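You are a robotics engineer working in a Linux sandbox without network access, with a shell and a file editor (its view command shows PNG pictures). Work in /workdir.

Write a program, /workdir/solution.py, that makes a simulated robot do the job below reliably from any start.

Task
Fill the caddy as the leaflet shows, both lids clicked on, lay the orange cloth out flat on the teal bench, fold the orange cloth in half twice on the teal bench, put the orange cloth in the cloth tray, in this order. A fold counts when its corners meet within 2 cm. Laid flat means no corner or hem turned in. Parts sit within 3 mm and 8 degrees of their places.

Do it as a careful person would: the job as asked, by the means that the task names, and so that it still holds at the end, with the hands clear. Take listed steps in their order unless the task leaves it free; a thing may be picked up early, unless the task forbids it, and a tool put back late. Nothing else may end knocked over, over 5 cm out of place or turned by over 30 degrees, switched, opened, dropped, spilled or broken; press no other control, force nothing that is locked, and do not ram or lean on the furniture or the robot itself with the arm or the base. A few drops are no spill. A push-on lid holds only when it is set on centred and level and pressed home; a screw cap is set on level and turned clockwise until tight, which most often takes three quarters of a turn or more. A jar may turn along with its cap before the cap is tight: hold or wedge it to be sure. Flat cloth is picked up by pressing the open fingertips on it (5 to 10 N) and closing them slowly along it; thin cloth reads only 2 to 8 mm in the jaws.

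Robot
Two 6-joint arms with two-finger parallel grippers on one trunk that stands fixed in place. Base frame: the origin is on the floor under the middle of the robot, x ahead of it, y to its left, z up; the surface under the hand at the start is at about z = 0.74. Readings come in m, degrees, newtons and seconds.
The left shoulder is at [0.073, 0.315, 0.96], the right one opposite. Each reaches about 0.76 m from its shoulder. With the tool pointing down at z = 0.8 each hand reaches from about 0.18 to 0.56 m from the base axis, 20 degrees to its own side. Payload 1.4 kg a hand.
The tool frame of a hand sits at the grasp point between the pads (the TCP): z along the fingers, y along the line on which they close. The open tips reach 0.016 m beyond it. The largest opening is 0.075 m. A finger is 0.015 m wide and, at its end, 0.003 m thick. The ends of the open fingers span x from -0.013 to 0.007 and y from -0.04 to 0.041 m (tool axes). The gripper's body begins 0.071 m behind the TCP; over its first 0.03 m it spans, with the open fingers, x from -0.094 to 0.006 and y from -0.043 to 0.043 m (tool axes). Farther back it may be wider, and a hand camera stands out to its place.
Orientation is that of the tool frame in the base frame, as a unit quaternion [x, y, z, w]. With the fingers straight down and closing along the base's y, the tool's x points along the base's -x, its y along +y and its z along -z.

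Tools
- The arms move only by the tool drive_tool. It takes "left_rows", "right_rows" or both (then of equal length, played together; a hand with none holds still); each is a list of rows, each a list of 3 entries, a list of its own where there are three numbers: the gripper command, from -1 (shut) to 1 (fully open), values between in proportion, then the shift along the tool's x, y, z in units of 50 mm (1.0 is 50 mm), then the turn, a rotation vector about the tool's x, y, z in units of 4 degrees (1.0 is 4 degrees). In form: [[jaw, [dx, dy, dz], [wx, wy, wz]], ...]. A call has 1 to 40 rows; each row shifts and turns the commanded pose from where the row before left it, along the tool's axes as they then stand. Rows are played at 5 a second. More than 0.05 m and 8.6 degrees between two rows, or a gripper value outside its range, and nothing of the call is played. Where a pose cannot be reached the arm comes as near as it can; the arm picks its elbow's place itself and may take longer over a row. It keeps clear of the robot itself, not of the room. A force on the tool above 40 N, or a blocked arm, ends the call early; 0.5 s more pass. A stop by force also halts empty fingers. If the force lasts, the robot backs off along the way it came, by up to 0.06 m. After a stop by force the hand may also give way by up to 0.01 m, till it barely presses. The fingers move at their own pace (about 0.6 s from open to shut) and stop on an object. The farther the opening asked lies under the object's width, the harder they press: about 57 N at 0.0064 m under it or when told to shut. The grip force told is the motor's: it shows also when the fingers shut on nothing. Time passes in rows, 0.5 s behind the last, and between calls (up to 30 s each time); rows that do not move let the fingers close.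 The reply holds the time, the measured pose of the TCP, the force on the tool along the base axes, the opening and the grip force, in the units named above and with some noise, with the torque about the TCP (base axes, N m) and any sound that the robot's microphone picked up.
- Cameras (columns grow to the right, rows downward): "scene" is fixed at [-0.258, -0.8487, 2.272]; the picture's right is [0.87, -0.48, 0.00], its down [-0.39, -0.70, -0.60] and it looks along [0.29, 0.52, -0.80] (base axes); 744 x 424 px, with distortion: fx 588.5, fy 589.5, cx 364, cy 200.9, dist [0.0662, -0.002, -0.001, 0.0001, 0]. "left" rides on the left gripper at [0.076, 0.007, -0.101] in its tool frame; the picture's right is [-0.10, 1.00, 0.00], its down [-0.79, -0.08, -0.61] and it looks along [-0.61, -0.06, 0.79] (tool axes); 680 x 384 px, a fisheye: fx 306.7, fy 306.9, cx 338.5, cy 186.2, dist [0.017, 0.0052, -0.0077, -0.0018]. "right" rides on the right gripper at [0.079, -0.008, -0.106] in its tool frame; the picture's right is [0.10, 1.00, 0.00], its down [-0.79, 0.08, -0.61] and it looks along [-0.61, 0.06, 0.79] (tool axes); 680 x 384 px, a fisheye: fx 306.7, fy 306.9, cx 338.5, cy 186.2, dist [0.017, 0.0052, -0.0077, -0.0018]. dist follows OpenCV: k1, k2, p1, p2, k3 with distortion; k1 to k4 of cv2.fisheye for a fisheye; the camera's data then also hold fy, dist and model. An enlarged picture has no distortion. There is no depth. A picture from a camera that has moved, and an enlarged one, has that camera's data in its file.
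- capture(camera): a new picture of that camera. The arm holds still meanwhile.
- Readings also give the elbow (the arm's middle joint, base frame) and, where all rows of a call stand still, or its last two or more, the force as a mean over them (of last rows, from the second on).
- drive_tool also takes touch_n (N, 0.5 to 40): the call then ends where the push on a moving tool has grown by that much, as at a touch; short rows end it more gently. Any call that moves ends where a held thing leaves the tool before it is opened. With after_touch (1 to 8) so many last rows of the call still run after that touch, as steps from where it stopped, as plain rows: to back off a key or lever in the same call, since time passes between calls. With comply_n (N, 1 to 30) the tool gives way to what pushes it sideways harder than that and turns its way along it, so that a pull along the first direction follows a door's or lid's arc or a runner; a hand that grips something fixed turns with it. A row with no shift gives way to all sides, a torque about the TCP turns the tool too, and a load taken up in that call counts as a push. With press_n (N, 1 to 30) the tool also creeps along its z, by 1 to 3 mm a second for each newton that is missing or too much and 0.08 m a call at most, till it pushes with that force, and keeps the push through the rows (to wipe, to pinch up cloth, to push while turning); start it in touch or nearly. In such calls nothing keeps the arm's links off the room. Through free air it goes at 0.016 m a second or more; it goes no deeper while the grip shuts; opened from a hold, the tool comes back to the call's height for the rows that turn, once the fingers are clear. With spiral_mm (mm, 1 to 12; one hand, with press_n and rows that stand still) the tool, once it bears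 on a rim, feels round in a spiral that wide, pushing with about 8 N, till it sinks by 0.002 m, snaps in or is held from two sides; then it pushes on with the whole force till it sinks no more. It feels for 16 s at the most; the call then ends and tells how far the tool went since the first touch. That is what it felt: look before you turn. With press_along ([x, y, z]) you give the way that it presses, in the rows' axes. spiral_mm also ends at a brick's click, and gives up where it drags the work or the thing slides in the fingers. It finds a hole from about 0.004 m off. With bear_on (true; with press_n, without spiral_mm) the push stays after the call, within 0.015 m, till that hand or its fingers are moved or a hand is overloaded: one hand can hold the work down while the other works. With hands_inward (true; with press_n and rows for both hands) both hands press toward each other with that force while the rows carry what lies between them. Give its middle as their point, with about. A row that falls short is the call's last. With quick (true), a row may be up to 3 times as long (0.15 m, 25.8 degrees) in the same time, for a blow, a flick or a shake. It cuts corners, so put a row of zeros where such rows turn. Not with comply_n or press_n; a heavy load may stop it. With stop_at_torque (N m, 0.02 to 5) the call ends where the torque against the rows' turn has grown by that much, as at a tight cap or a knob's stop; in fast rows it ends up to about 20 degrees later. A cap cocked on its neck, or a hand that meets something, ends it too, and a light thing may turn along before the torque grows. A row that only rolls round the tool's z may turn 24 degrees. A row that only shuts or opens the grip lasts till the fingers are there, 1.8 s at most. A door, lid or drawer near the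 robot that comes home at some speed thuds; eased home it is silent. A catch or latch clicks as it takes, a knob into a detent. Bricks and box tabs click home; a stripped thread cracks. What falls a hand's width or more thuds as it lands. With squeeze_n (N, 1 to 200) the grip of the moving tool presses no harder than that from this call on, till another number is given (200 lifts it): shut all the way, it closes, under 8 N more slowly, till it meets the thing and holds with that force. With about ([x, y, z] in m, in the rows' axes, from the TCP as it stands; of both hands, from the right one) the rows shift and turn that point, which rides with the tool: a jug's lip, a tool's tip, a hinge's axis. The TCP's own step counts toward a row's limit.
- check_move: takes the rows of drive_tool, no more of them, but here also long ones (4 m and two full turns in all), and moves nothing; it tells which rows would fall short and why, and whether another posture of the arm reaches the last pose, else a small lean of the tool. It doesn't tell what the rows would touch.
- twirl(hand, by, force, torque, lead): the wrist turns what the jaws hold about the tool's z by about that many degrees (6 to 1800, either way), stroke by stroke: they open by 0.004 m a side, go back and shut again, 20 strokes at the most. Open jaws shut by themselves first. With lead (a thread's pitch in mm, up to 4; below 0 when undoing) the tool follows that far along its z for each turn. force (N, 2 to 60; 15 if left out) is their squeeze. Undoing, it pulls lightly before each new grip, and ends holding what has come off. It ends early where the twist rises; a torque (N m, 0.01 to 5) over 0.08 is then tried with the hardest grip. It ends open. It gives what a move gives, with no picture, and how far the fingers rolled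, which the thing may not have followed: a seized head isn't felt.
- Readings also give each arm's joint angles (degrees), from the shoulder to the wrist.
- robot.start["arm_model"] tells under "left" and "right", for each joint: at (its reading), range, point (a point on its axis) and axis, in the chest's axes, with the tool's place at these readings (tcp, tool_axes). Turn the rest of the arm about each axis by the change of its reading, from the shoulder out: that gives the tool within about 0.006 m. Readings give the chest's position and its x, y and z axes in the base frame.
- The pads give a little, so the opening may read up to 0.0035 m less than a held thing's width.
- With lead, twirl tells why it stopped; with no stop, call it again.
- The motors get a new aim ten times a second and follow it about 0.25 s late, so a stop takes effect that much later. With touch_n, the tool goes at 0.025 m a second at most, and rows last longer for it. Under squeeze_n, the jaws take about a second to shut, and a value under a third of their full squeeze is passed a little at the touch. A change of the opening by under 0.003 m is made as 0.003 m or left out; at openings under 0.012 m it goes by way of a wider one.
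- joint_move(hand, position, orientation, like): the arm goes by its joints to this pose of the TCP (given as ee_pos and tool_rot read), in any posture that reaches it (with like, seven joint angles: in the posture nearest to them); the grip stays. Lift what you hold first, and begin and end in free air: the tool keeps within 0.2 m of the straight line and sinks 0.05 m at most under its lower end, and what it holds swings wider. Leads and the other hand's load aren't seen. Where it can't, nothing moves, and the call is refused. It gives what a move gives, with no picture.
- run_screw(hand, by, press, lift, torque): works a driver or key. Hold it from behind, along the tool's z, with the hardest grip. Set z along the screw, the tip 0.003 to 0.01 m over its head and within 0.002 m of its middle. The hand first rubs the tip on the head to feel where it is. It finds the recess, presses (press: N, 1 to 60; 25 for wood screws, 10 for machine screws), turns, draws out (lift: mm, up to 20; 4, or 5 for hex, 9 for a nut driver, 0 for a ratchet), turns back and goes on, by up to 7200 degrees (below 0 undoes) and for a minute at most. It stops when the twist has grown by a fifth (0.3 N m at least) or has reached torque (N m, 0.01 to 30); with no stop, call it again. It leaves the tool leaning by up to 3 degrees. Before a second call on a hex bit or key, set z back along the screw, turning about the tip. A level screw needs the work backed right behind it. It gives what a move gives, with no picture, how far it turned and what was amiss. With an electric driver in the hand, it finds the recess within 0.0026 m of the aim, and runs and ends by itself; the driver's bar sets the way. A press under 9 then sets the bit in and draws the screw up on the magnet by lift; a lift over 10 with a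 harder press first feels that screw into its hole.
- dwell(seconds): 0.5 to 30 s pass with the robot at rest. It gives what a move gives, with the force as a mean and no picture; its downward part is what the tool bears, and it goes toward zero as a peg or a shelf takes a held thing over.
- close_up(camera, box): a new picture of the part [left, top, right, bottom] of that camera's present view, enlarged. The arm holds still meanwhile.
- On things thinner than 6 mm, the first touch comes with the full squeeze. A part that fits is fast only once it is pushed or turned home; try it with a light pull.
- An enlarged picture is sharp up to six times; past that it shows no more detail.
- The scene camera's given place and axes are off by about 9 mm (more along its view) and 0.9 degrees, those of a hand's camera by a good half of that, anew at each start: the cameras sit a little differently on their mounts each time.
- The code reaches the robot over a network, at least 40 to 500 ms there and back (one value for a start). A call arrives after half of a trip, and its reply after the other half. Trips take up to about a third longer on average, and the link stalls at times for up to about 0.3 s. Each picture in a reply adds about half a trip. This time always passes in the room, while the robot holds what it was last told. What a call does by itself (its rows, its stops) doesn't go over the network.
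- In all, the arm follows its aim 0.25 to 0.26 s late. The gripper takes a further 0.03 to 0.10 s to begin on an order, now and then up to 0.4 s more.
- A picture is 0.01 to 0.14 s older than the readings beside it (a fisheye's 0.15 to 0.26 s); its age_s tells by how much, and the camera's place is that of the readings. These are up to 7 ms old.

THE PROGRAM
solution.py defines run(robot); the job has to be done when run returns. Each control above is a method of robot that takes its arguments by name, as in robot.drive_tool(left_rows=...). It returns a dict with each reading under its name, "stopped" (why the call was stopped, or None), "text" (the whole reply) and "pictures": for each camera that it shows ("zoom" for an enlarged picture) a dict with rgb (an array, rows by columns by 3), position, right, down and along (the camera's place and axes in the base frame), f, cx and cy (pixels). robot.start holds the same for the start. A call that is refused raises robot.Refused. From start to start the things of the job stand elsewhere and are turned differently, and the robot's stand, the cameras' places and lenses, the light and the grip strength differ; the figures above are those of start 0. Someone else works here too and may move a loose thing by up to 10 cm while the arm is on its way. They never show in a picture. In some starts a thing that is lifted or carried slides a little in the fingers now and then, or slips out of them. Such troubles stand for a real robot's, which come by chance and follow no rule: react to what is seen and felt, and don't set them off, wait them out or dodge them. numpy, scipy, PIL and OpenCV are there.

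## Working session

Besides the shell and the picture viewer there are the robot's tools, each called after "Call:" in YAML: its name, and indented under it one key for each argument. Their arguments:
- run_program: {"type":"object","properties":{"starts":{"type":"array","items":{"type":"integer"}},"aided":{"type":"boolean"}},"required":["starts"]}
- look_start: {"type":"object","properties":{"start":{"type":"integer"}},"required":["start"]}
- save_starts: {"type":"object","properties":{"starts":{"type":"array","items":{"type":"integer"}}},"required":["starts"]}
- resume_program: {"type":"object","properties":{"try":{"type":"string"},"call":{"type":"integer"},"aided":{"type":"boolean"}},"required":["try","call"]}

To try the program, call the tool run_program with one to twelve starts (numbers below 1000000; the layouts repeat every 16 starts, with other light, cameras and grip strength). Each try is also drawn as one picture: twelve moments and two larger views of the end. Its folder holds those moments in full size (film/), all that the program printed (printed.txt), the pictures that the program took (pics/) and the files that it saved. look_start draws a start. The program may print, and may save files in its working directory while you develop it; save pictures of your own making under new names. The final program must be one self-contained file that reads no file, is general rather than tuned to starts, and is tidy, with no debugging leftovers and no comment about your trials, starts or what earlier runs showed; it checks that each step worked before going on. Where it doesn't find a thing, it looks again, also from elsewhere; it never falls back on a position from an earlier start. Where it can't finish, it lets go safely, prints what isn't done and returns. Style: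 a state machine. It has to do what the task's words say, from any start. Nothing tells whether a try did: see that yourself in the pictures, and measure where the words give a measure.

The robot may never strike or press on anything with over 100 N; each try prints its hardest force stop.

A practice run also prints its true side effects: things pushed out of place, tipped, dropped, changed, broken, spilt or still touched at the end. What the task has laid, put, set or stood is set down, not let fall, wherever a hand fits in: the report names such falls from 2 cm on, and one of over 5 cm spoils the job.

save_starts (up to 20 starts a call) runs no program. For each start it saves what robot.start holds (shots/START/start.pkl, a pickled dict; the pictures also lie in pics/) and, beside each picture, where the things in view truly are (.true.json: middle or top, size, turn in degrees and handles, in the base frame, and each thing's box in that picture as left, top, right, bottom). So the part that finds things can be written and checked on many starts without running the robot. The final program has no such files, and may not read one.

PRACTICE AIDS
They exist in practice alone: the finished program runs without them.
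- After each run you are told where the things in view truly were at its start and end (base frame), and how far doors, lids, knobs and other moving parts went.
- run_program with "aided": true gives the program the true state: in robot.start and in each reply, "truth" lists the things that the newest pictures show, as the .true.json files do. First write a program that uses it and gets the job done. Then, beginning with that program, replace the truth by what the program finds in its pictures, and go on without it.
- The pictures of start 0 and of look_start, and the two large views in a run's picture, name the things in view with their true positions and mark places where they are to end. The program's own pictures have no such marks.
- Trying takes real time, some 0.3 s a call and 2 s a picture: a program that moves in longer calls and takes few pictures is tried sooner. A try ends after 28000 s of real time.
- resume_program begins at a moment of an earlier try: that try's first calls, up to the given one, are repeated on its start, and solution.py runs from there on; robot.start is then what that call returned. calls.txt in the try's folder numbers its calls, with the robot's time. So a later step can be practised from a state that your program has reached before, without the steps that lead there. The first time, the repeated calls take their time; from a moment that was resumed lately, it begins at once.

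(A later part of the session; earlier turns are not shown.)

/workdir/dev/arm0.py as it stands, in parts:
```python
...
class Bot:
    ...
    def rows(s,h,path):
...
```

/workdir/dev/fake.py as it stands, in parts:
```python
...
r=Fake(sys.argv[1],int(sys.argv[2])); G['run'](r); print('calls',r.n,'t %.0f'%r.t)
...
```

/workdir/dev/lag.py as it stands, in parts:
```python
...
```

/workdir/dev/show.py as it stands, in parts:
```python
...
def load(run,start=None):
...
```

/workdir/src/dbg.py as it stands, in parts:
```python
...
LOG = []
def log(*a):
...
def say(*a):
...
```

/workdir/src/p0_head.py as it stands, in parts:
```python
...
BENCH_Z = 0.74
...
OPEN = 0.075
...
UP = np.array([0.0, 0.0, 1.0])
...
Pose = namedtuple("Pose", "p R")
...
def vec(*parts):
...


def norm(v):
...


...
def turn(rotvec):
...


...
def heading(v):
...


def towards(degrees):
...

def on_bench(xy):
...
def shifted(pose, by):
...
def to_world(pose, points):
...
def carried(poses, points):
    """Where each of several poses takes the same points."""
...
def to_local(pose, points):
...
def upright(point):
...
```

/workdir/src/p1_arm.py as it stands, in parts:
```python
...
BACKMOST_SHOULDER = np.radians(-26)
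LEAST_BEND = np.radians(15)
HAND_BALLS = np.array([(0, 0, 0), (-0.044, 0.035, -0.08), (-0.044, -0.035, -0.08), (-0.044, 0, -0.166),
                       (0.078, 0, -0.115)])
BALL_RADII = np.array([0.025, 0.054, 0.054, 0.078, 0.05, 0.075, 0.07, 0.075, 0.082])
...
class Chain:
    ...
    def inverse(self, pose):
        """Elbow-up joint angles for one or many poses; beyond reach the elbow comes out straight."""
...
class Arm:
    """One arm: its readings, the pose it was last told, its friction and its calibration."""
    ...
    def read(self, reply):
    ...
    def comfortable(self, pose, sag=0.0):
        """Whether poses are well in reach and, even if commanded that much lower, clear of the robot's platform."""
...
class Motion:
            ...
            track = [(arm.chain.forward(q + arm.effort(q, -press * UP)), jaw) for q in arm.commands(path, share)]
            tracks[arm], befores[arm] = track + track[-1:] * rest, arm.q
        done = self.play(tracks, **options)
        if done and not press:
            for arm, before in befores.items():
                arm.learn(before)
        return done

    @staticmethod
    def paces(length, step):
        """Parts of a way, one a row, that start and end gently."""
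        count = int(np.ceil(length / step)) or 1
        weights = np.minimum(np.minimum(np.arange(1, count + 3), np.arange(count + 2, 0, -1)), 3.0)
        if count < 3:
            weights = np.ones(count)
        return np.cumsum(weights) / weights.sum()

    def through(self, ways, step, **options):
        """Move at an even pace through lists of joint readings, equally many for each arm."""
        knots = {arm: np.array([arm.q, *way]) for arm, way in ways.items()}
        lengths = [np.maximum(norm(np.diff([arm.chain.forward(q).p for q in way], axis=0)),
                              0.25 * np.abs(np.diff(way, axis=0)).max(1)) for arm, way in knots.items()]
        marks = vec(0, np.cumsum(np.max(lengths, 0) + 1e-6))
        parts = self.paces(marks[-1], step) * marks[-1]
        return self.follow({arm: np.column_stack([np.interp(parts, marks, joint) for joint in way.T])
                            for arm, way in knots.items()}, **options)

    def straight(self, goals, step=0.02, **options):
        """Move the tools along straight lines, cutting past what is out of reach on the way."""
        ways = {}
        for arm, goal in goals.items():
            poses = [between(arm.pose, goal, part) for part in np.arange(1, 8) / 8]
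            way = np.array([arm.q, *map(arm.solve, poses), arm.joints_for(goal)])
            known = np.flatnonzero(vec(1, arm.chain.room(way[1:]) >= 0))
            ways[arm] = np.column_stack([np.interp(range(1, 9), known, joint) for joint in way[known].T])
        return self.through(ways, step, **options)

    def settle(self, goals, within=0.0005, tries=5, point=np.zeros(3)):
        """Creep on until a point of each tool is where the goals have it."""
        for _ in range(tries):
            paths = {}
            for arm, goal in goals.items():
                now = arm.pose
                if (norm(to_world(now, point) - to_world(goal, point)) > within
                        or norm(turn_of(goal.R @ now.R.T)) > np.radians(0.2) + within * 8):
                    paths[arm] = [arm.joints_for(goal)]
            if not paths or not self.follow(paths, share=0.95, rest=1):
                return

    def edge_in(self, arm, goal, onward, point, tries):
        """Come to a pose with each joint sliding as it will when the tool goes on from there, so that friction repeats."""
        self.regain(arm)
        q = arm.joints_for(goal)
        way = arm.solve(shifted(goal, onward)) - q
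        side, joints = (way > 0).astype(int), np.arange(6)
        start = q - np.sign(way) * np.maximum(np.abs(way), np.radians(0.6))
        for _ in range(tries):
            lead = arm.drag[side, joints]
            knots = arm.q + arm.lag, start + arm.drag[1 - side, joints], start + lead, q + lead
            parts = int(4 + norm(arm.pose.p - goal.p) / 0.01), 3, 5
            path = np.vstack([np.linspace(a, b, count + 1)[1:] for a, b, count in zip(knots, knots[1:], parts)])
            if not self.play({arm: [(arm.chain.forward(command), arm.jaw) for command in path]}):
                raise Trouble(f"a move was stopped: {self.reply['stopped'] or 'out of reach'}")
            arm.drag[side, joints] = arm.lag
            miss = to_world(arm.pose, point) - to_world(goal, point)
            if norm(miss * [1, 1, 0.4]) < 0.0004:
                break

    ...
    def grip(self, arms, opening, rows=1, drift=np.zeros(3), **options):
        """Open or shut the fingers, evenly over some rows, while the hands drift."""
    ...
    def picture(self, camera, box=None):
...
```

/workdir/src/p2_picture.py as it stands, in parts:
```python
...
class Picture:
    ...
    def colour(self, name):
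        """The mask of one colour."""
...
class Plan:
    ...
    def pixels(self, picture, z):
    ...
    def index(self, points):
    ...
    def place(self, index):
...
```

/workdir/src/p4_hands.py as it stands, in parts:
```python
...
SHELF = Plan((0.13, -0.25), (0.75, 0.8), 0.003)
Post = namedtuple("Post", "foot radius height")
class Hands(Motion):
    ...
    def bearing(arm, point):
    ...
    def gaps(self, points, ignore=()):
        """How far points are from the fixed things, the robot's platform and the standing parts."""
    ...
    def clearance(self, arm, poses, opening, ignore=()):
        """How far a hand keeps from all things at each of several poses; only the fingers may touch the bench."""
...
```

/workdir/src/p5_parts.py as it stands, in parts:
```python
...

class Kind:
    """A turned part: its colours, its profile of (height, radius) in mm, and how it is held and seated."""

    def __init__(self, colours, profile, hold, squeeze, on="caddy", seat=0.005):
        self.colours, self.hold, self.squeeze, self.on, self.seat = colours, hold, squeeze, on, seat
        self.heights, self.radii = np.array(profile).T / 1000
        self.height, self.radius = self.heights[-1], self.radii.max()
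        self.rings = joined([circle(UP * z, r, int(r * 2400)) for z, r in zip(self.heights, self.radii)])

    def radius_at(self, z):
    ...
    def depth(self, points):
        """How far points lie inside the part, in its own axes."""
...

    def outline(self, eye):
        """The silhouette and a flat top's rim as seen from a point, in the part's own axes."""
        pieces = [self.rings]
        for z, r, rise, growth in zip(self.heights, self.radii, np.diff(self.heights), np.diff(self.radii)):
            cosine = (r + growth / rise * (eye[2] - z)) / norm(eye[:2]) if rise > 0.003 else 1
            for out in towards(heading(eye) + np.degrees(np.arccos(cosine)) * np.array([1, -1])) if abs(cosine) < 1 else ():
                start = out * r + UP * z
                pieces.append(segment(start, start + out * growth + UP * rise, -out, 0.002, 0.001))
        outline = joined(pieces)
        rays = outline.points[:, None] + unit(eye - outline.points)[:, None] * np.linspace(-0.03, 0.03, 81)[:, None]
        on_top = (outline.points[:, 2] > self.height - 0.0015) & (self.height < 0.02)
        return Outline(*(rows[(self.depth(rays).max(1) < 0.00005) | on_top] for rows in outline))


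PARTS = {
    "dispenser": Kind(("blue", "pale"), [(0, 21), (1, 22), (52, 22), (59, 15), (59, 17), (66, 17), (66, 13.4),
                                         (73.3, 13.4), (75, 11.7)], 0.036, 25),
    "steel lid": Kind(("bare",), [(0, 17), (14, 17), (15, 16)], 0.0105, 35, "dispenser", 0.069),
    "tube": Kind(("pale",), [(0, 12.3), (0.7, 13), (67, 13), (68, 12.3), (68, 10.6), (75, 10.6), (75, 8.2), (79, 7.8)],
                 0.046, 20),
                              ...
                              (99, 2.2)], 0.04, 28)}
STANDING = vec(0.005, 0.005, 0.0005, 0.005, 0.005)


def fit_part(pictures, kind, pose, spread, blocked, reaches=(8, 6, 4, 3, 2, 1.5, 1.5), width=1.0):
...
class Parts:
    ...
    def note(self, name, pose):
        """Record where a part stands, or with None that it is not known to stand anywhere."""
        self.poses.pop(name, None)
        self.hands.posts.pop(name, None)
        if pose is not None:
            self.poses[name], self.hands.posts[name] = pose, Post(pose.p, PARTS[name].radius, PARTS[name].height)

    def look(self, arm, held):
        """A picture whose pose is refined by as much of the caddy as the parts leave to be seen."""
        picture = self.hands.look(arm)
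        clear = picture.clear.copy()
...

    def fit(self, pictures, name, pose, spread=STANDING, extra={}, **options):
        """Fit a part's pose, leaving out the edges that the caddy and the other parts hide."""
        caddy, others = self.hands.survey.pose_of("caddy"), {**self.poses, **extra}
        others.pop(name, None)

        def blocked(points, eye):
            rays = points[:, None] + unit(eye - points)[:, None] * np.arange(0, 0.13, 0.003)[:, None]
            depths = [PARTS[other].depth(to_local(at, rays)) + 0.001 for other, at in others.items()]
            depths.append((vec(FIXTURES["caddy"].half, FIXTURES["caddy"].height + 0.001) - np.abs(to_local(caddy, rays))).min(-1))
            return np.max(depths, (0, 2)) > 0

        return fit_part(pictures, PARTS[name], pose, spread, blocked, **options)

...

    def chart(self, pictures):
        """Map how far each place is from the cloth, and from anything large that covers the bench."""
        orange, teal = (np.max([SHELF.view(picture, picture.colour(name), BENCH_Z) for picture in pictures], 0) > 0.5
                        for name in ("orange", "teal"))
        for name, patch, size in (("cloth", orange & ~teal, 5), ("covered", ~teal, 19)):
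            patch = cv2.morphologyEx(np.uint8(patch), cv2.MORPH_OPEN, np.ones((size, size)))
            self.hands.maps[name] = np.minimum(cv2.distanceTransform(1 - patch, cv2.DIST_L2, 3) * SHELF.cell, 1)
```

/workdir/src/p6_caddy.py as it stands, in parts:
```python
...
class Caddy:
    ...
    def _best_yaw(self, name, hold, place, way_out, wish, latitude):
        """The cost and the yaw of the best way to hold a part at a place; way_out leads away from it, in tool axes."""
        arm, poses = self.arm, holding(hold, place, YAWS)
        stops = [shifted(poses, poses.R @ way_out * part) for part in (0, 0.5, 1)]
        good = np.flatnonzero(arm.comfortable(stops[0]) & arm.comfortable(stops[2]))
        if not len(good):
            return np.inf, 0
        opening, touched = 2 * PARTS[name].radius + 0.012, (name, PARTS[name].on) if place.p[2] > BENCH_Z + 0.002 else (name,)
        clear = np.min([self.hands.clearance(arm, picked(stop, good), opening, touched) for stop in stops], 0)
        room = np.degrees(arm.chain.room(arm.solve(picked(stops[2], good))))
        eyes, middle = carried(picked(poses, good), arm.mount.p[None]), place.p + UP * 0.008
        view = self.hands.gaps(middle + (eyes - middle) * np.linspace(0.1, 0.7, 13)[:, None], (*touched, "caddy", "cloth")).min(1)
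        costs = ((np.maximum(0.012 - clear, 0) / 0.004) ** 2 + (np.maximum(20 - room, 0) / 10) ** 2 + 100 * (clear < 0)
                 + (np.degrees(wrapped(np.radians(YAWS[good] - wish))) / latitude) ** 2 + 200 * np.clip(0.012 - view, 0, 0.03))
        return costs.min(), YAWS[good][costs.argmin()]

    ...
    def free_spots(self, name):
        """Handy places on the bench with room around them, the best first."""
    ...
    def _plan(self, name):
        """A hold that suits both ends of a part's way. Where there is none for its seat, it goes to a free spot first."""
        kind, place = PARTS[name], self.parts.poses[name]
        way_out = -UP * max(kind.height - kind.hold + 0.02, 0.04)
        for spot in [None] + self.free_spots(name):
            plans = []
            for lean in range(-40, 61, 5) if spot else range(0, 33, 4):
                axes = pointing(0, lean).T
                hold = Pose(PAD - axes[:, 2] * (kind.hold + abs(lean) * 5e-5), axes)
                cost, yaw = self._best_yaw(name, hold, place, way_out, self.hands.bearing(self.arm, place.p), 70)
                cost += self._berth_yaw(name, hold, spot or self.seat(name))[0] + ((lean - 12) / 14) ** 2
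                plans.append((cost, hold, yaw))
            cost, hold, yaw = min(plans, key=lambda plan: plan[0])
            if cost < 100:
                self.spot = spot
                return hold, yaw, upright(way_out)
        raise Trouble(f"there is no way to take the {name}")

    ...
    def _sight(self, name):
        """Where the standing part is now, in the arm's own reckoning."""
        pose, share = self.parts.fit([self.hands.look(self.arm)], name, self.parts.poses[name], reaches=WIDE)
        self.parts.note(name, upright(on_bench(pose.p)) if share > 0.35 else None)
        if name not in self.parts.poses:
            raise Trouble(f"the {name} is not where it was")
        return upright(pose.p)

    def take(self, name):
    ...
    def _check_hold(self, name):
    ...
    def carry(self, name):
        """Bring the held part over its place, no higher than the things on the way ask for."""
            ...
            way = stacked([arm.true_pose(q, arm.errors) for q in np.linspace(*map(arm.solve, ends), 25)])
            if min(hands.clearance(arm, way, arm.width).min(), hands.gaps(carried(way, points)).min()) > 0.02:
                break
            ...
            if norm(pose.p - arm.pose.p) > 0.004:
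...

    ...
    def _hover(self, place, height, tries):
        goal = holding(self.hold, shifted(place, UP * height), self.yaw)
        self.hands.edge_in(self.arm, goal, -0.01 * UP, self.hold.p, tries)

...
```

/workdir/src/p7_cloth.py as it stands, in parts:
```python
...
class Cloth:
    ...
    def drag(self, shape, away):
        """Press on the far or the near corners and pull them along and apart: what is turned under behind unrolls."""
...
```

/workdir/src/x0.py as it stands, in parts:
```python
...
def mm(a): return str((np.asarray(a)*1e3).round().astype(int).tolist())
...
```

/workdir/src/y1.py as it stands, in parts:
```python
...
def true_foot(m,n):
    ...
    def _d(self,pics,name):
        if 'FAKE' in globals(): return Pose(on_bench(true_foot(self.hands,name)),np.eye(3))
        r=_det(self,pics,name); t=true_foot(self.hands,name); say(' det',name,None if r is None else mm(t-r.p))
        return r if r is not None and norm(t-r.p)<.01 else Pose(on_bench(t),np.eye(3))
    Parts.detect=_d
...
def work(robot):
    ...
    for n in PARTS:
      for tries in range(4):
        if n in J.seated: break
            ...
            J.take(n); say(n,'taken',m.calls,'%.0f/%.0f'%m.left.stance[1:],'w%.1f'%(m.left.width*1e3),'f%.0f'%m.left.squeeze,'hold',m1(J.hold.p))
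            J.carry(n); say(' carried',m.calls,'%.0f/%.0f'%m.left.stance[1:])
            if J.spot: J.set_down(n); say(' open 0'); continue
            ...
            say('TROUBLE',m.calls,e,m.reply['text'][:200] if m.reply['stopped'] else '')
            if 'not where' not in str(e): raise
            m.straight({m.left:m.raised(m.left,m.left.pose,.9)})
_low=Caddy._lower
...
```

Call:
run_program:
  starts: [3,5,9,11,13,14]
  aided: true

```text
start 3: the program ran to its end; ended at 451 s after 246 calls; force stops 0; side effects: none; picture: runs/073_start3/film.png
truly, at the start (base frame, m): blue pump dispenser middle [0.459, 0.192, 0.777], turned -39.0 degrees; white swab tube middle [0.457, 0.419, 0.779], turned -93.0 degrees; yellow cleaner dropper middle [0.38, 0.205, 0.785], turned 100.0 degrees; red dust blower middle [0.35, 0.496, 0.79], turned -162.0 degrees; steel dispenser lid middle [0.316, 0.15, 0.747], turned -175.0 degrees; green tube lid middle [0.361, 0.384, 0.747], turned -82.0 degrees; orange cloth middle [0.509, 0.019, 0.757], its own corners [[0.547, 0.072, 0.741], [0.597, 0.004, 0.74], [0.432, -0.038, 0.741], [0.386, 0.119, 0.743]], 33% lying open; teal bench top [0.54, 0.1, 0.74], turned -90.0 degrees; cloth tray top [0.435, -0.3, 0.744], turned -90.0 degrees; cleaning caddy middle [0.535, 0.36, 0.753], turned -90.0 degrees; cloth tray middle [0.435, -0.3, 0.752], turned -90.0 degrees
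truly, at the end (base frame, m): blue pump dispenser middle [0.539, 0.425, 0.782], turned -34.0 degrees; white swab tube middle [0.54, 0.376, 0.784], turned -162.0 degrees; yellow cleaner dropper middle [0.54, 0.336, 0.79], turned 67.0 degrees; red dust blower middle [0.54, 0.292, 0.795], turned 109.0 degrees; steel dispenser lid middle [0.539, 0.425, 0.821], turned -166.0 degrees; green tube lid middle [0.54, 0.376, 0.825], turned -147.0 degrees; orange cloth middle [0.509, 0.019, 0.757], its own corners [[0.547, 0.072, 0.741], [0.597, 0.004, 0.74], [0.432, -0.038, 0.741], [0.386, 0.119, 0.743]], 33% lying open; teal bench top [0.54, 0.1, 0.74], turned -90.0 degrees; cloth tray top [0.435, -0.3, 0.744], turned -90.0 degrees; cleaning caddy middle [0.535, 0.36, 0.753], turned -90.0 degrees; leaflet middle [0.714, 0.444, 0.873], turned -87.0 degrees; cloth tray middle [0.435, -0.3, 0.752], turned -90.0 degrees

start 5: the program ran to its end; ended at 404 s after 212 calls; force stops 0; side effects: none; picture: runs/073_start5/film.png
truly, at the start (base frame, m): blue pump dispenser middle [0.544, 0.119, 0.777], turned 45.0 degrees; white swab tube middle [0.347, 0.195, 0.779], turned -102.0 degrees; yellow cleaner dropper middle [0.405, 0.437, 0.785], turned 56.0 degrees; red dust blower middle [0.414, 0.531, 0.79], turned 111.0 degrees; steel dispenser lid middle [0.29, 0.25, 0.747], turned 168.0 degrees; green tube lid middle [0.53, 0.195, 0.747], turned -175.0 degrees; orange cloth middle [0.479, -0.048, 0.754], its own corners [[0.51, -0.014, 0.741], [0.559, -0.058, 0.74], [0.375, -0.083, 0.741], [0.394, 0.066, 0.741]], 35% lying open; teal bench top [0.54, 0.1, 0.74], turned -90.0 degrees; cloth tray top [0.435, -0.3, 0.744], turned -90.0 degrees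; cleaning caddy middle [0.535, 0.36, 0.753], turned -90.0 degrees; cloth tray middle [0.435, -0.3, 0.752], turned -90.0 degrees
truly, at the end (base frame, m): blue pump dispenser middle [0.538, 0.424, 0.782], turned 40.0 degrees; white swab tube middle [0.539, 0.376, 0.784], turned -137.0 degrees; yellow cleaner dropper middle [0.539, 0.337, 0.79], turned -14.0 degrees; red dust blower middle [0.329, 0.433, 0.761], turned 164.0 degrees; steel dispenser lid middle [0.538, 0.424, 0.821], turned -152.0 degrees; green tube lid middle [0.539, 0.376, 0.825], turned 151.0 degrees; orange cloth middle [0.479, -0.048, 0.754], its own corners [[0.51, -0.014, 0.741], [0.559, -0.058, 0.74], [0.375, -0.083, 0.741], [0.394, 0.066, 0.741]], 35% lying open; teal bench top [0.54, 0.1, 0.74], turned -90.0 degrees; cloth tray top [0.435, -0.3, 0.744], turned -90.0 degrees; cleaning caddy middle [0.535, 0.36, 0.753], turned -90.0 degrees; leaflet middle [0.705, 0.437, 0.873], turned -84.0 degrees; cloth tray middle [0.435, -0.3, 0.752], turned -90.0 degrees
EXC Trouble('the blower is not in the fingers')

start 9: the program ran to its end; ended at 250 s after 111 calls; force stops 0; side effects: cc pump is still touched; picture: runs/073_start9/film.png
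truly, at the start (base frame, m): blue pump dispenser middle [0.419, 0.514, 0.777], turned 38.0 degrees; white swab tube middle [0.364, 0.417, 0.779], turned 110.0 degrees; yellow cleaner dropper middle [0.381, 0.652, 0.785], turned 176.0 degrees; red dust blower middle [0.457, 0.261, 0.79], turned 120.0 degrees; steel dispenser lid middle [0.513, 0.63, 0.747], turned -21.0 degrees; green tube lid middle [0.442, 0.333, 0.747], turned -107.0 degrees; orange cloth middle [0.478, 0.11, 0.759], its own corners [[0.499, 0.149, 0.741], [0.555, 0.091, 0.74], [0.4, 0.015, 0.741], [0.365, 0.199, 0.742]], 30% lying open; teal bench top [0.54, 0.2, 0.74], turned -90.0 degrees; cloth tray top [0.435, -0.2, 0.744], turned -90.0 degrees; cloth tray middle [0.435, -0.2, 0.752], turned -90.0 degrees; cleaning caddy middle [0.535, 0.46, 0.753], turned -90.0 degrees
truly, at the end (base frame, m): blue pump dispenser middle [0.534, 0.52, 0.811], turned -7.0 degrees; white swab tube middle [0.364, 0.417, 0.779], turned 110.0 degrees; yellow cleaner dropper middle [0.381, 0.652, 0.785], turned 176.0 degrees; red dust blower middle [0.457, 0.261, 0.79], turned 120.0 degrees; steel dispenser lid middle [0.513, 0.63, 0.747], turned -21.0 degrees; green tube lid middle [0.442, 0.333, 0.747], turned -107.0 degrees; orange cloth middle [0.478, 0.11, 0.759], its own corners [[0.499, 0.149, 0.741], [0.555, 0.091, 0.74], [0.4, 0.015, 0.741], [0.365, 0.199, 0.742]], 30% lying open; teal bench top [0.54, 0.2, 0.74], turned -90.0 degrees; cloth tray top [0.435, -0.2, 0.744], turned -90.0 degrees; cleaning caddy middle [0.535, 0.46, 0.753], turned -90.0 degrees; leaflet middle [0.706, 0.485, 0.873], turned -86.0 degrees; cloth tray middle [0.435, -0.2, 0.752], turned -90.0 degrees
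EXC Trouble('the dispenser did not go home')

start 11: the program ran to its end; ended at 489 s after 246 calls; force stops 0; side effects: none; picture: runs/073_start11/film.png
truly, at the start (base frame, m): blue pump dispenser middle [0.545, 0.06, 0.777], turned -75.0 degrees; white swab tube middle [0.31, 0.456, 0.779], turned 114.0 degrees; yellow cleaner dropper middle [0.439, 0.453, 0.785], turned -34.0 degrees; red dust blower middle [0.353, 0.261, 0.79], turned 157.0 degrees; steel dispenser lid middle [0.6, 0.155, 0.747], turned -128.0 degrees; green tube lid middle [0.42, 0.24, 0.747], turned -173.0 degrees; orange cloth middle [0.456, -0.045, 0.758], its own corners [[0.481, -0.027, 0.743], [0.493, -0.098, 0.741], [0.345, -0.031, 0.741], [0.421, 0.104, 0.742]], 32% lying open; teal bench top [0.54, 0.05, 0.74], turned -90.0 degrees; cloth tray top [0.435, -0.35, 0.744], turned -90.0 degrees; cleaning caddy middle [0.535, 0.31, 0.753], turned -90.0 degrees; cloth tray middle [0.435, -0.35, 0.752], turned -90.0 degrees; leaflet middle [0.707, 0.424, 0.873], turned -87.0 degrees
truly, at the end (base frame, m): blue pump dispenser middle [0.538, 0.375, 0.782], turned -72.0 degrees; white swab tube middle [0.539, 0.326, 0.784], turned 24.0 degrees; yellow cleaner dropper middle [0.538, 0.287, 0.79], turned -114.0 degrees; red dust blower middle [0.54, 0.243, 0.795], turned 117.0 degrees; steel dispenser lid middle [0.538, 0.375, 0.821], turned -158.0 degrees; green tube lid middle [0.539, 0.326, 0.825], turned 118.0 degrees; orange cloth middle [0.456, -0.045, 0.758], its own corners [[0.481, -0.027, 0.743], [0.493, -0.098, 0.741], [0.345, -0.031, 0.741], [0.421, 0.104, 0.742]], 32% lying open; teal bench top [0.54, 0.05, 0.74], turned -90.0 degrees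; cloth tray top [0.435, -0.35, 0.744], turned -90.0 degrees; cleaning caddy middle [0.535, 0.31, 0.753], turned -90.0 degrees; leaflet middle [0.707, 0.424, 0.873], turned -87.0 degrees; cloth tray middle [0.435, -0.35, 0.752], turned -90.0 degrees

start 13: the program ran to its end; ended at 478 s after 240 calls; force stops 0; side effects: none; picture: runs/073_start13/film.png
truly, at the start (base frame, m): blue pump dispenser middle [0.263, 0.338, 0.777], turned -93.0 degrees; white swab tube middle [0.331, 0.197, 0.779], turned 113.0 degrees; yellow cleaner dropper middle [0.427, 0.521, 0.785], turned 60.0 degrees; red dust blower middle [0.327, 0.395, 0.79], turned 13.0 degrees; steel dispenser lid middle [0.269, 0.251, 0.747], turned 61.0 degrees; green tube lid middle [0.214, 0.118, 0.747], turned -151.0 degrees; orange cloth middle [0.417, 0.025, 0.759], its own corners [[0.458, 0.048, 0.741], [0.475, -0.031, 0.741], [0.311, 0.048, 0.741], [0.368, 0.17, 0.742]], 31% lying open; teal bench top [0.44, 0.1, 0.74], turned -90.0 degrees; cloth tray top [0.335, -0.3, 0.744], turned -90.0 degrees; cleaning caddy middle [0.435, 0.36, 0.753], turned -90.0 degrees; cloth tray middle [0.335, -0.3, 0.752], turned -90.0 degrees; leaflet middle [0.605, 0.484, 0.873], turned -91.0 degrees
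truly, at the end (base frame, m): blue pump dispenser middle [0.438, 0.424, 0.782], turned -173.0 degrees; white swab tube middle [0.439, 0.377, 0.784], turned 84.0 degrees; yellow cleaner dropper middle [0.439, 0.337, 0.79], turned -15.0 degrees; red dust blower middle [0.438, 0.293, 0.795], turned -58.0 degrees; steel dispenser lid middle [0.438, 0.424, 0.821], turned 92.0 degrees; green tube lid middle [0.439, 0.377, 0.825], turned -160.0 degrees; orange cloth middle [0.417, 0.025, 0.759], its own corners [[0.458, 0.048, 0.741], [0.475, -0.031, 0.741], [0.311, 0.048, 0.741], [0.368, 0.17, 0.742]], 31% lying open; teal bench top [0.44, 0.1, 0.74], turned -90.0 degrees; cloth tray top [0.335, -0.3, 0.744], turned -90.0 degrees; cleaning caddy middle [0.435, 0.36, 0.753], turned -90.0 degrees; leaflet middle [0.605, 0.484, 0.873], turned -91.0 degrees; cloth tray middle [0.335, -0.3, 0.752], turned -90.0 degrees

start 14: the program ran to its end; ended at 457 s after 240 calls; force stops 0; side effects: none; picture: runs/073_start14/film.png
truly, at the start (base frame, m): blue pump dispenser middle [0.307, 0.104, 0.777], turned -91.0 degrees; white swab tube middle [0.379, 0.205, 0.779], turned 90.0 degrees; yellow cleaner dropper middle [0.391, 0.309, 0.785], turned -110.0 degrees; red dust blower middle [0.54, 0.205, 0.79], turned -93.0 degrees; steel dispenser lid middle [0.349, 0.377, 0.747], turned 105.0 degrees; green tube lid middle [0.326, 0.322, 0.747], turned 30.0 degrees; orange cloth middle [0.497, -0.021, 0.757], its own corners [[0.519, 0.03, 0.741], [0.576, -0.033, 0.74], [0.404, -0.067, 0.741], [0.369, 0.066, 0.743]], 32% lying open; teal bench top [0.54, 0.1, 0.74], turned -90.0 degrees; cloth tray top [0.435, -0.3, 0.744], turned -90.0 degrees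; cleaning caddy middle [0.535, 0.36, 0.753], turned -90.0 degrees; cloth tray middle [0.435, -0.3, 0.752], turned -90.0 degrees
truly, at the end (base frame, m): blue pump dispenser middle [0.538, 0.424, 0.782], turned -76.0 degrees; white swab tube middle [0.54, 0.376, 0.784], turned 50.0 degrees; yellow cleaner dropper middle [0.54, 0.337, 0.79], turned -161.0 degrees; red dust blower middle [0.54, 0.293, 0.795], turned -179.0 degrees; steel dispenser lid middle [0.538, 0.424, 0.821], turned 59.0 degrees; green tube lid middle [0.54, 0.376, 0.825], turned 15.0 degrees; orange cloth middle [0.497, -0.021, 0.757], its own corners [[0.519, 0.03, 0.741], [0.576, -0.033, 0.74], [0.404, -0.067, 0.741], [0.369, 0.066, 0.743]], 32% lying open; teal bench top [0.54, 0.1, 0.74], turned -90.0 degrees; cloth tray top [0.435, -0.3, 0.744], turned -90.0 degrees; cleaning caddy middle [0.535, 0.36, 0.753], turned -90.0 degrees; leaflet middle [0.72, 0.489, 0.873], turned -90.0 degrees; cloth tray middle [0.435, -0.3, 0.752], turned -90.0 degrees
```

```bash
cd /workdir/runs; for d in 073_*; do echo == $d; awk '/taken/{printf "\n%s:",substr($1,1,3)} /edge/{e=$3" "$4$5$6} /low/{ if(e!="") printf " e%s",e; e=""; printf " L%s%s%s%s",$3,$4,$5,$6} /TROUBLE/{printf " !!"} END{print ""}' $d/say.txt | cut -c1-260; grep "EXC" $d/say.txt | cut -c1-200; done
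```

```text
== 073_start11
 L[-4,-2,0]
dis: e4 [-1.0,-0.4,0.2] L12[0.1,0.2,12.0] L-1[0.2,0.3,0.4]
ste: e4 [0.4,1.1,-0.1] L0[1.3,-0.3,2.7]
tub: e4 [-1.3,0.2,-0.7] L12[-0.6,-0.4,13.2] L-1[0.1,-0.7,-0.1]
gre: e4 [-1.3,-0.4,-0.7] L0[1.1,-0.3,3.2]
dro: e4 [-1.4,-0.0,-0.9] L12[-0.1,-0.4,12.4] L-1[-0.6,-0.6,-1.8] Lblower0.97moved[-0.6, Lblower0.90moved[0.1, Lblower0.79moved[0.0,
blo: L204-10/4w33.8f28 Lblower0.93moved[-0.3, e1 [0.6,-3.5,2.5] Lblower0.93moved[0.0, e4 [-3.6,-0.1,-1.4] L12[0.5,0.1,18.0] Ltheblowerdidnot !! Lblower0.89moved[0.3, e1 [0.9,0.1,-2.9] Lblower0.92moved[0.0, e4 [-0.6,-0.1,1.8] L12[5.9,-1.1,22.1] Ltheblowerdidnot
== 073_start13
 L[1,0,0]
dis: e4 [-1.7,-0.1,-2.5] L12[-0.1,-0.0,15.6] L-1[0.2,-0.2,-0.2]
ste: e4 [-0.0,0.4,1.4] L0[0.1,0.1,0.5]
tub: e4 [-0.3,0.1,-1.4] L12[0.1,0.4,13.2] L-1[-0.2,0.7,1.1]
gre: e1 [-1.8,0.9,-0.7] L-3[-0.7,0.1,-0.1]
gre: e4 [-1.3,0.4,-1.1] L0[0.2,-0.0,2.2]
dro: e4 [-1.7,1.1,-1.9] L12[-2.1,1.7,20.1] !! e2 [0.1,0.2,-0.1] L12[-0.2,0.3,10.3] L-1[-0.1,0.1,0.6] Lblower0.97moved[1.3, Lblower0.73moved[0.8, Lblower0.70moved[-0.2,
blo: L22321/0w34.0f25 Lblower0.89moved[0.4, e1 [0.1,0.5,2.6] Lblower0.90moved[-0.3, e4 [-1.9,0.9,-1.0] L12[-0.0,0.2,13.4] L-1[-0.2,-0.2,1.4] Lblower0.92moved[0.2, Lblowert=0
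== 073_start14
 L[0,-1,0]
dis: e4 [0.3,-1.0,-5.6] L12[1.0,-0.8,15.7] L-1[1.3,-0.3,5.2]
ste: e4 [-0.6,0.3,-2.4] L0[-0.3,0.3,0.7]
tub: e4 [0.6,-0.1,-3.0] L12[1.1,0.1,16.8] L-1[1.1,-0.2,1.1]
gre: e4 [-0.5,-0.2,-3.5] L0[0.2,0.1,2.1]
dro: e4 [0.4,0.7,-3.1] L12[2.3,1.3,19.9] !! e4 [0.3,0.3,-0.1] L12[-0.8,0.4,12.3] L-1[0.2,0.7,0.2] Lblower0.96moved[3.8, Lblower0.80moved[-3.0, Lblower0.55moved[0.1, Lblower0.87moved[-0.9,
blo: L21435/3w34.3f24 Lblower0.83moved[1.1, e1 [-2.6,-1.7,-2.4] Lblower0.81moved[0.4, e4 [4.7,0.8,2.7] L12[5.0,0.9,20.1] Ltheblowerdidnot !! Lblower0.84moved[0.1, e1 [0.8,1.7,-1.0] Lblower0.84moved[0.3, e4 [0.3,-0.2,0.5] L12[1.0,0.1,13.1] L-1[0.8,-0.5,0.4] Lbl
== 073_start3
 L[-2,0,0]
dis: e4 [-1.6,0.1,-2.2] L12[2.8,2.5,21.2] !! e4 [-0.6,-0.1,-0.9] L12[0.9,-0.2,14.5] L-1[0.5,-0.3,-0.1]
ste: e4 [2.1,0.1,2.3] L0[0.8,-0.2,4.2]
tub: e4 [-0.6,0.3,0.4] L12[0.1,0.4,13.2] L-1[-0.2,0.5,1.6]
gre: e4 [-1.1,-0.2,-2.7] L0[-0.2,0.1,1.5]
dro: e4 [-1.4,-0.1,-3.2] L12[0.3,-0.2,17.0] !! e4 [-1.1,-0.4,1.1] L12[0.7,0.0,15.3] L-1[0.4,0.2,2.2] Lblower0.97moved[0.4, Lblower0.80moved[-1.2, Lblower0.71moved[1.4,
blo: L22035/3w34.3f24 Lblower0.89moved[-0.6, e1 [1.2,-0.7,0.9] Lblower0.90moved[0.3, e4 [-3.8,0.3,-1.2] L12[-3.3,0.8,22.1] Ltheblowerdidnot !! Lblower0.93moved[-0.7, e1 [5.2,-0.6,4.4] Lblower0.91moved[0.1, e4 [-2.5,0.3,0.3] L12[-0.4,0.2,13.7] L-1[0.3,-0.3,1.5]
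== 073_start5
 L[-3,0,0]
dis: e4 [0.0,0.1,-0.1] L12[-0.1,0.4,11.1] L-1[0.2,0.4,-0.1] !! L[-2,0,0]
ste: e4 [0.7,0.5,-0.5] L0[-0.9,0.1,0.7]
tub: e2 [0.2,-0.0,-0.2] L12[-1.2,-0.0,10.0] L-1[-1.1,0.2,1.5]
gre: e4 [-0.3,0.7,-0.5] L0[-0.1,0.0,0.2]
dro: e4 [-1.8,0.5,-0.8] L12[0.2,0.0,15.2] L-1[0.7,-0.4,-0.1] Lblower0.98moved[0.9, Lblower0.84moved[-1.9, Lblower0.89moved[-0.1,
blo: L21135/4w34.4f26 Ltheblowerisnot !! Lblowerisnotin
EXC Trouble('the blower is not in the fingers') [('work', 1964), ('carry', 1478), ('_check_hold', 1461)]
== 073_start9
 L[-1,0,0]
dis: e4 [-1.8,-0.5,-3.4] L12[-0.7,-0.4,19.7] !! e4 [-1.1,-0.5,-0.7] L12[2.9,1.3,21.3] !! e4 [-1.3,-0.6,-2.9] L12[1.1,0.3,18.7] !! e4 [-1.1,0.9,-4.0] L12[0.3,0.3,17.4] !! e4 [-1.9,-0.2,0.6] L12[4.2,2.9,21.5] !! e4 [2.0,1.4,-0.3] L12[5.6,1.9,20.7] !!
EXC Trouble('the dispenser did not go home') [('work', 1967), ('insert', 1542)]
```

```bash
cd /workdir/dev; python3 lag.py 73 9 55 72; python3 - <<'E'
from lag import *
d=glob.glob('/workdir/runs/073_start9')[0]; LOG=pickle.load(open(d+'/log.pkl','rb'))
st=pickle.load(open('/workdir/shots/9/start.pkl','rb')); A=Arm('left',st); qs=[]
for e in LOG:
    if e[0]!='call' or 'left_ee_pos' not in e[4]: continue
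    A.read(e[4]); rows=[]
    for j,dp,dr in e[3].get('left_rows',[]): A.told=Pose(to_world(A.told,np.array(dp)*.05),A.told.R@turn(np.radians(np.array(dr)*4))); rows.append(np.degrees(A.chain.inverse(A.told)-A.q))
    if e[1] in (59,): print(np.array(rows).T, np.degrees(A.q), e[4]['time_s'])
    if 57<=e[1]<=62: print(e[1],e[4]['time_s'],e[4]['left_joint angles'],np.degrees(A.q),e[4]['left_force'])
E
```

```text
56 3  -0.04  0.12 |  -1.44 -1.99 |  -1.41 -1.34 |   3.52  0.33 |  -0.02 -0.32 |   0.04  0.62
57 13   5.16  0.30 |  29.06  1.08 | -52.51 -1.54 |  26.87  0.55 | -10.45 -1.10 | -37.75 -0.96
59 13  -0.39 -0.22 |   2.63  1.37 |  -1.41 -0.15 |  -0.94 -0.68 |  -0.44 -1.12 |  -0.82 -0.89
61 12  -0.17 -0.54 |  -0.02  1.50 |   0.73 -0.20 |  -0.83 -0.59 |  -0.49 -1.31 |  -0.81 -0.88
62 12  -0.39 -0.47 |  -0.01  1.65 |   0.19 -0.44 |   0.01 -0.52 |  -0.31 -1.19 |  -0.15 -0.72
63 12   0.01 -0.41 |   0.62  1.17 |  -1.03  0.35 |   0.51 -0.96 |   0.30 -1.38 |   0.22 -0.77
64 12   0.04 -0.39 |  -0.09  0.78 |   0.77  0.38 |  -0.31 -1.08 |  -0.15 -1.43 |   0.03 -0.86
65 5  -0.07 -0.33 |  -0.01  1.19 |   0.26  1.31 |  -0.47 -2.20 |  -0.27 -1.16 |  -0.03 -0.84
66 7   0.28 -0.03 |  -0.07 -2.69 |  -3.39 -0.77 |   3.86 -0.03 |   0.30  0.73 |  -0.12 -0.80
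68 12  -0.19 -0.18 |   0.05  0.32 |   1.66  0.92 |  -2.56 -1.32 |  -0.32 -1.18 |   0.10 -0.65
70 12   0.02 -0.11 |  -0.07 -0.32 |   1.77  1.41 |  -1.30 -1.83 |  -0.05 -1.09 |  -0.09 -0.51
71 12   0.13 -0.17 |  -0.65 -0.32 |   1.04  0.85 |  -0.28 -2.06 |   0.29 -1.29 |   0.32 -0.70
72 12  -0.07 -0.15 |  -0.03 -0.29 |   0.26  0.03 |  -1.19 -1.10 |  -0.35 -1.13 |  -0.10 -0.78
57 116.9 [-24.4, 60.4, 0.0, 46.7, 60.7, 82.0, -36.8] [-24.43  60.38  46.7   60.7   81.96 -36.78] [-5.6, -2.4, -2.2]
[[ 0.69  0.7   0.7   0.71  0.72  0.6   0.49  0.38  0.26  0.14  0.02 -0.1  -0.22]
 [-1.66 -1.77 -1.88 -1.99 -2.1  -1.14 -0.18  0.77  0.89  1.01  1.13  1.25  1.37]
 [-0.8  -1.47 -2.15 -2.82 -3.49 -2.88 -2.27 -1.66 -1.36 -1.06 -0.75 -0.45 -0.15]
 [ 1.71  1.92  2.14  2.36  2.58  2.13  1.68  1.23  0.84  0.46  0.08 -0.3  -0.68]
 [-0.36 -0.05  0.25  0.55  0.86  0.4  -0.06 -0.51 -0.63 -0.75 -0.87 -0.99 -1.11]
 [ 0.09  0.32  0.55  0.78  1.01  0.57  0.14 -0.3  -0.42 -0.54 -0.66 -0.78 -0.9 ]] [-24.82  63.01  45.29  59.76  81.52 -37.6 ] 121.1
59 121.1 [-24.8, 63.0, 0.0, 45.3, 59.8, 81.5, -37.6] [-24.82  63.01  45.29  59.76  81.52 -37.6 ] [1.0, -0.3, 0.1]
61 125.0 [-25.0, 63.0, 0.0, 46.0, 58.9, 81.0, -38.4] [-24.99  62.99  46.02  58.92  81.04 -38.4 ] [0.4, 0.0, -0.2]
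62 128.3 [-25.3, 63.0, 0.0, 46.2, 58.9, 80.8, -38.6] [-25.38  62.98  46.21  58.94  80.73 -38.55] [1.2, -0.8, 0.3]
```

```bash
cd /workdir/src && python3 - <<'E'
s=open('p1_arm.py').read()
s=s.replace("np.maximum(np.abs(way), np.radians(0.6))","np.maximum(np.abs(way), RUN_UP)")
s=s.replace("LEAST_BEND = np.radians(15)\n","LEAST_BEND = np.radians(15)\nRUN_UP = np.radians([0.4, 1.3, 1.8, 1.8, 1.0, 1.0])\n")
s=s.replace('''            knots = arm.q + arm.lag, start + arm.drag[1 - side, joints], start + lead, q + lead
            parts = int(4 + norm(arm.pose.p - goal.p) / 0.01), 3, 5
''','''            back = start + arm.drag[1 - side, joints]
            knots = arm.q + arm.lag, back, back, start + lead, q + lead + 0.15 * (start - q), q + lead, q + lead
            parts = int(4 + norm(arm.pose.p - goal.p) / 0.01), 2, 2, 6, 3, 1
''')
open('p1_arm.py','w').write(s)

s=open('p5_parts.py').read()
s=s.replace('''    def outline(self, eye):''','''    def lying(self, middle, way):
        """The part's pose on its side, with its middle over a point and its top end that way."""
        along = towards(way)
        return Pose(on_bench(middle) + UP * self.radius - along * self.height / 2, np.column_stack([-UP, towards(way + 90), along]))

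    def at_rest(self, pose):
        """The nearest pose in which the part rests on the bench."""
        if stands(pose):
            return upright(on_bench(pose.p))
        return self.lying(to_world(pose, UP * self.height / 2), heading(pose.R[:, 2]))

    def outline(self, eye):''')
s=s.replace('''class Kind:''','''def stands(pose):
    return pose.R[2, 2] > 0.7


class Kind:''')
s=s.replace('''STANDING = vec(0.005, 0.005, 0.0005, 0.005, 0.005)
''','''STANDING = vec(0.005, 0.005, 0.0005, 0.005, 0.005)
LYING = vec(0.002, 0.008, 0.006, 0.15, 0.06)
''')
s=s.replace('''        if pose is not None:
            self.poses[name], self.hands.posts[name] = pose, Post(pose.p, PARTS[name].radius, PARTS[name].height)
''','''        if pose is not None:
            points = to_world(pose, PARTS[name].rings.points)
            foot = vec(to_world(pose, UP * PARTS[name].height / 2)[:2], points[:, 2].min())
            self.poses[name] = pose
            self.hands.posts[name] = Post(foot, norm((points - foot)[:, :2]).max(), np.ptp(points[:, 2]))
''')
s=s.replace("def fit(self, pictures, name, pose, spread=STANDING, extra={}, **options):","def fit(self, pictures, name, pose, spread=None, extra=(), **options):")
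s=s.replace("{**self.poses, **extra}\n        others.pop(name, None)\n","{**self.poses, **dict(extra)}\n        others.pop(name, None)\n        if spread is None:\n            spread = STANDING if stands(pose) else LYING\n")
a=s.index("    @staticmethod\n    def _likeness"); b=s.index("    def chart")
s=s[:a]+'''    @staticmethod
    def _likeness(pictures, kind, z, shapes):
        """For each shape and each place, how well the pictures agree that this is the part's section at a height."""
        views = np.array([picture.read(np.dstack([
            sum(picture.colour(colour) * share for colour, share in zip(kind.colours, (1, 0.5))), picture.colour("teal"),
            picture.clear]) * picture.clear[..., None], SHELF.pixels(picture, BENCH_Z + z)) for picture in pictures])
        own, teal = views[..., 0].sum(0) / (views[..., 2].sum(0) + 0.3), views[..., 1].max(0)
        kernels = [(np.float32(depth > 0.002), np.float32(np.abs(depth + 0.0065) < 0.0035)) for depth in shapes]
        return np.array([cv2.filter2D(own - teal, -1, core / core.sum()) + cv2.filter2D(teal - 0.5 * own, -1, 0.5 * rim / rim.sum())
                         for core, rim in kernels])

    def _candidates(self, pictures, name):
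        """The likeliest poses of a part on the bench, with their scores: standing, or if it is long also lying."""
        kind = PARTS[name]
        around = on_bench((np.moveaxis(np.indices((43, 43)), 0, -1) - 21) * SHELF.cell)
        levels = [kind.height] if kind.height < 0.02 else (0.008, 0.02, 0.035, 0.05)
        standing = np.mean([self._likeness(pictures, kind, z, [kind.radius_at(z) - norm(around[..., :2])]) for z in levels], 0)
        groups = [(standing, [upright(on_bench(np.zeros(2)))])]
        if kind.height > 0.02:
            poses = [kind.lying(np.zeros(2), way) for way in range(0, 360, 15)]
            shapes = [kind.depth(to_local(pose, around + UP * kind.radius)) for pose in poses]
            groups.append((self._likeness(pictures, kind, kind.radius, shapes), poses))
        for scores, poses in groups:
            scores[:, self.hands.gaps(on_bench(SHELF.xy) + UP * 0.001, [name, "cloth"]) < 0.006] = -1
            for _ in range(3):
                which, *cell = best = np.unravel_index(scores.argmax(), scores.shape)
                if scores[best] > 0.5:
                    yield min(scores[best], 1), shifted(poses[which], vec(SHELF.place(cell), 0))
                scores[np.abs(np.arange(len(poses)) - which) < 4] -= norm(SHELF.xy - SHELF.place(cell)) < 0.025

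    def detect(self, pictures, name):
        """A part's pose on the bench, or None."""
        best = 0.33, None
        for score, pose in self._candidates(pictures, name):
            pose, share = self.fit(pictures, name, pose)
            best = max(best, (share * score, PARTS[name].at_rest(pose)), key=lambda found: found[0])
        return best[1]

'''+s[b:]
open('p5_parts.py','w').write(s)

s=open('p6_caddy.py').read()
s=s.replace("-0.01 * UP, self.hold.p, tries","-0.018 * UP, self.hold.p, tries")
s=s.replace("arm.comfortable(stops[0]) & arm.comfortable(stops[2]))","arm.comfortable(stops[0]) & arm.comfortable(stops[2]) & (np.abs(poses.R[:, 2, 1]) < 0.05))")
s=s.replace('''(name, PARTS[name].on) if place.p[2] > BENCH_Z + 0.002 else (name,)''','''(name, PARTS[name].on) if place.p[2] > BENCH_Z + 0.002 and stands(place) else (name,)''')
s=s.replace('''        for spot in [None] + self.free_spots(name):
            plans = []
            for lean in range(-40, 61, 5) if spot else range(0, 33, 4):''','''        for spot in [None] * stands(place) + self.free_spots(name):
            plans = []
            for lean in range(-50, 66, 5) if spot else range(0, 33, 4):''').replace("[None] * stands(place)","[None] * int(stands(place))")
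s=s.replace('''                cost, yaw = self._best_yaw(name, hold, place, way_out, self.hands.bearing(self.arm, place.p), 70)''','''                cost, yaw = self._best_yaw(name, hold, place, way_out, self.hands.bearing(self.arm, place.p), 70 if stands(place) else 1000)''')
s=s.replace('''        """Where the standing part is now, in the arm's own reckoning."""''','''        """Where the loose part is now, in the arm's own reckoning."""''')
s=s.replace("self.parts.note(name, upright(on_bench(pose.p)) if share > 0.35 else None)","self.parts.note(name, PARTS[name].at_rest(pose) if share > 0.35 else None)")
s=s.replace("        return upright(pose.p)\n","        return Pose(pose.p, self.parts.poses[name].R)\n")
s=s.replace("hands.gaps(carried(way, points)).min()) > 0.02:","hands.gaps(swept).min(), swept[..., 2].min() - BENCH_Z) > 0.02:").replace("            if min(hands.clearance(arm, way","            swept = carried(way, points)\n            if min(hands.clearance(arm, way")
open('p6_caddy.py','w').write(s)
s=open('y1.py').read()
s=s.replace("t=true_foot(self.hands,name); say(' det',name,None if r is None else mm(t-r.p))\n        return r if r is not None and norm(t-r.p)<.01 else Pose(on_bench(t),np.eye(3))","t=true_foot(self.hands,name); say(' det',name,None if r is None else (mm(t-to_world(r,UP*PARTS[name].height/2)*[1,1,0]-UP*t[2]),'' if stands(r) else 'LYING %.0f'%heading(r.R[:,2])))\n        return r")
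s=s.replace("            if 'not where' not in str(e): raise\n","            if 'not where' not in str(e) and 'not in the' not in str(e): raise\n            m.grip([m.left],OPEN,squeeze_n=200); J.parts.note(n,None)\n")
s=s.replace("for tries in range(4)","for tries in range(5)")
s=s.replace("            J.carry(n); say(","            if m.variant%2==0 and tries==0 and PARTS[n].height>.02: m.straight({m.left:shifted(m.left.pose,-UP*.02)}); m.straight({m.left:Pose(m.left.pose.p,turn(m.left.pose.R[:,1]*(.6 if n in('tube','blower') else -.55))@m.left.pose.R)}); m.grip([m.left],OPEN); J._check_hold(n)\n            J.carry(n); say(")
open('y1.py','w').write(s)
E
R= ./build.sh dbg.py x0.py y1.py; cd ../dev; bash dryc.sh 9; cat det.py; cat rep.py | head -30
```

```text
9: calls 147 t 251 dis 30/20>-25/20 o75 | ste 35/20>-20/20 o68 | tub 20/8>-60/8 o60 | gre -70/24>-50/24 o61 | dro 50/4>-50/4 o39 | blo -5/4>-50/4 o75 | 
from show import *
NAMES={'dispenser':'blue pump dispenser','tube':'white swab tube','dropper':'yellow cleaner dropper','blower':'red dust blower','steel lid':'steel dispenser lid','green lid':'green tube lid'}
import json
class H(Hands):
    def __init__(s,state): s.survey=Survey([]); s.survey.state=state; s.posts={}
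for run,st in [(23,s) for s in (0,2,4,8,12,15,18,31)]:
    LOG,calls,P=load(run,st); ps=[p for n,p in P.items() if p.hand=='left' and 4<n<30][2:]
    T={t['name']:t for f in glob.glob(f'/workdir/shots/{st%16}/pics/*.true.json') for t in json.load(open(f))['things'] if 'centre' in t}
    h=H(ps[-1].state); g=h.survey.pose_of('caddy').p[:2]-T['cleaning caddy']['centre'][:2]; pt=Parts(h); out=[]; t0=time.time()
    for n in ('blower','dropper','dispenser','tube','green lid','steel lid'):
        t=np.array(T[NAMES[n]]['centre'][:2])+g; sc=pt._likeness(ps,PARTS[n])[tuple(np.rint(SHELF.index(t)).astype(int))]; sh=pt.fit(ps,n,Pose(on_bench(t),np.eye(3)))[1]
        po=pt.detect(ps,n); pt.note(n,po); out.append('%s %.2f/%.2f %s'%(n[:3],sc,sh,None if po is None else np.round((po.p[:2]-t)*1e3).astype(int)))
    print(st,len(ps),' | '.join(out),'%.1f'%(time.time()-t0))
from show import *
class U(pickle.Unpickler):
    def persistent_load(s,i): return None if i=='robot' else globals()[i[6:]]
NAMES={'dispenser':'blue pump dispenser','tube':'white swab tube','dropper':'yellow cleaner dropper','blower':'red dust blower','steel lid':'steel dispenser lid','green lid':'green tube lid'}
def state_at(run,s,n,calls):
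    ck=max((f for f in glob.glob('/workdir/runs/%03d_start%d/ck*.pkl'%(run,s)) if int(f.split('ck')[-1][:-4])<n),key=lambda f:int(f.split('ck')[-1][:-4])); m=U(open(ck,'rb')).load()
    for k in range(int(ck.split('ck')[-1][:-4])+1,n):
        for a in m.arms.values(): a.read(calls[k][4])
    m.picture=lambda cam,box=None:Picture(calls[n][4]['pictures'][cam]); return m
def foot(calls,n,name):
    t=[t for k in range(1,n+1) for t in calls[k][4].get('truth',[]) if t['name']==NAMES.get(name,name) and 'centre' in t][-1]; return np.array(t['centre']),t.get('tilt')
if __name__=='__main__':
  for s in (0,2,9,10):
    LOG,calls,P=load(70,s); out=[]
    for e in LOG:
        if e[0]=='fit' and e[6]==1 and e[2] in('tube','dropper','blower') and .76<e[3][0][2]<.8:
            n,name=e[1],e[2]; m=state_at(70,s,n,calls); pt=m.job.parts; pt.note(name,None); hold=relative(P[n].tool,Pose(*e[4])); sh=[]
            of=m.survey._fit
            def f(*a): r=of(*a); sh.append(round(r[0],2)); return r
            m.survey._fit=f; p=pt.look(m.left,True,{name:joint(m.left.pose,hold)})
            c,tilt=foot(calls,n,name); po=joint(p.tool,hold); err=to_world(po,UP*PARTS[name].height/2)-m.survey.pose_of('caddy').p-(c-on_bench(foot(calls,n,'cleaning caddy')[0]))
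            out.append('%s%d %s %s err %s tilt %.0f/%d'%(name[0],n,p.shows,sh,(err*1e3).round().astype(int),np.degrees(np.arccos(po.R[2,2])),tilt))
    print(s,' | '.join(out))
```

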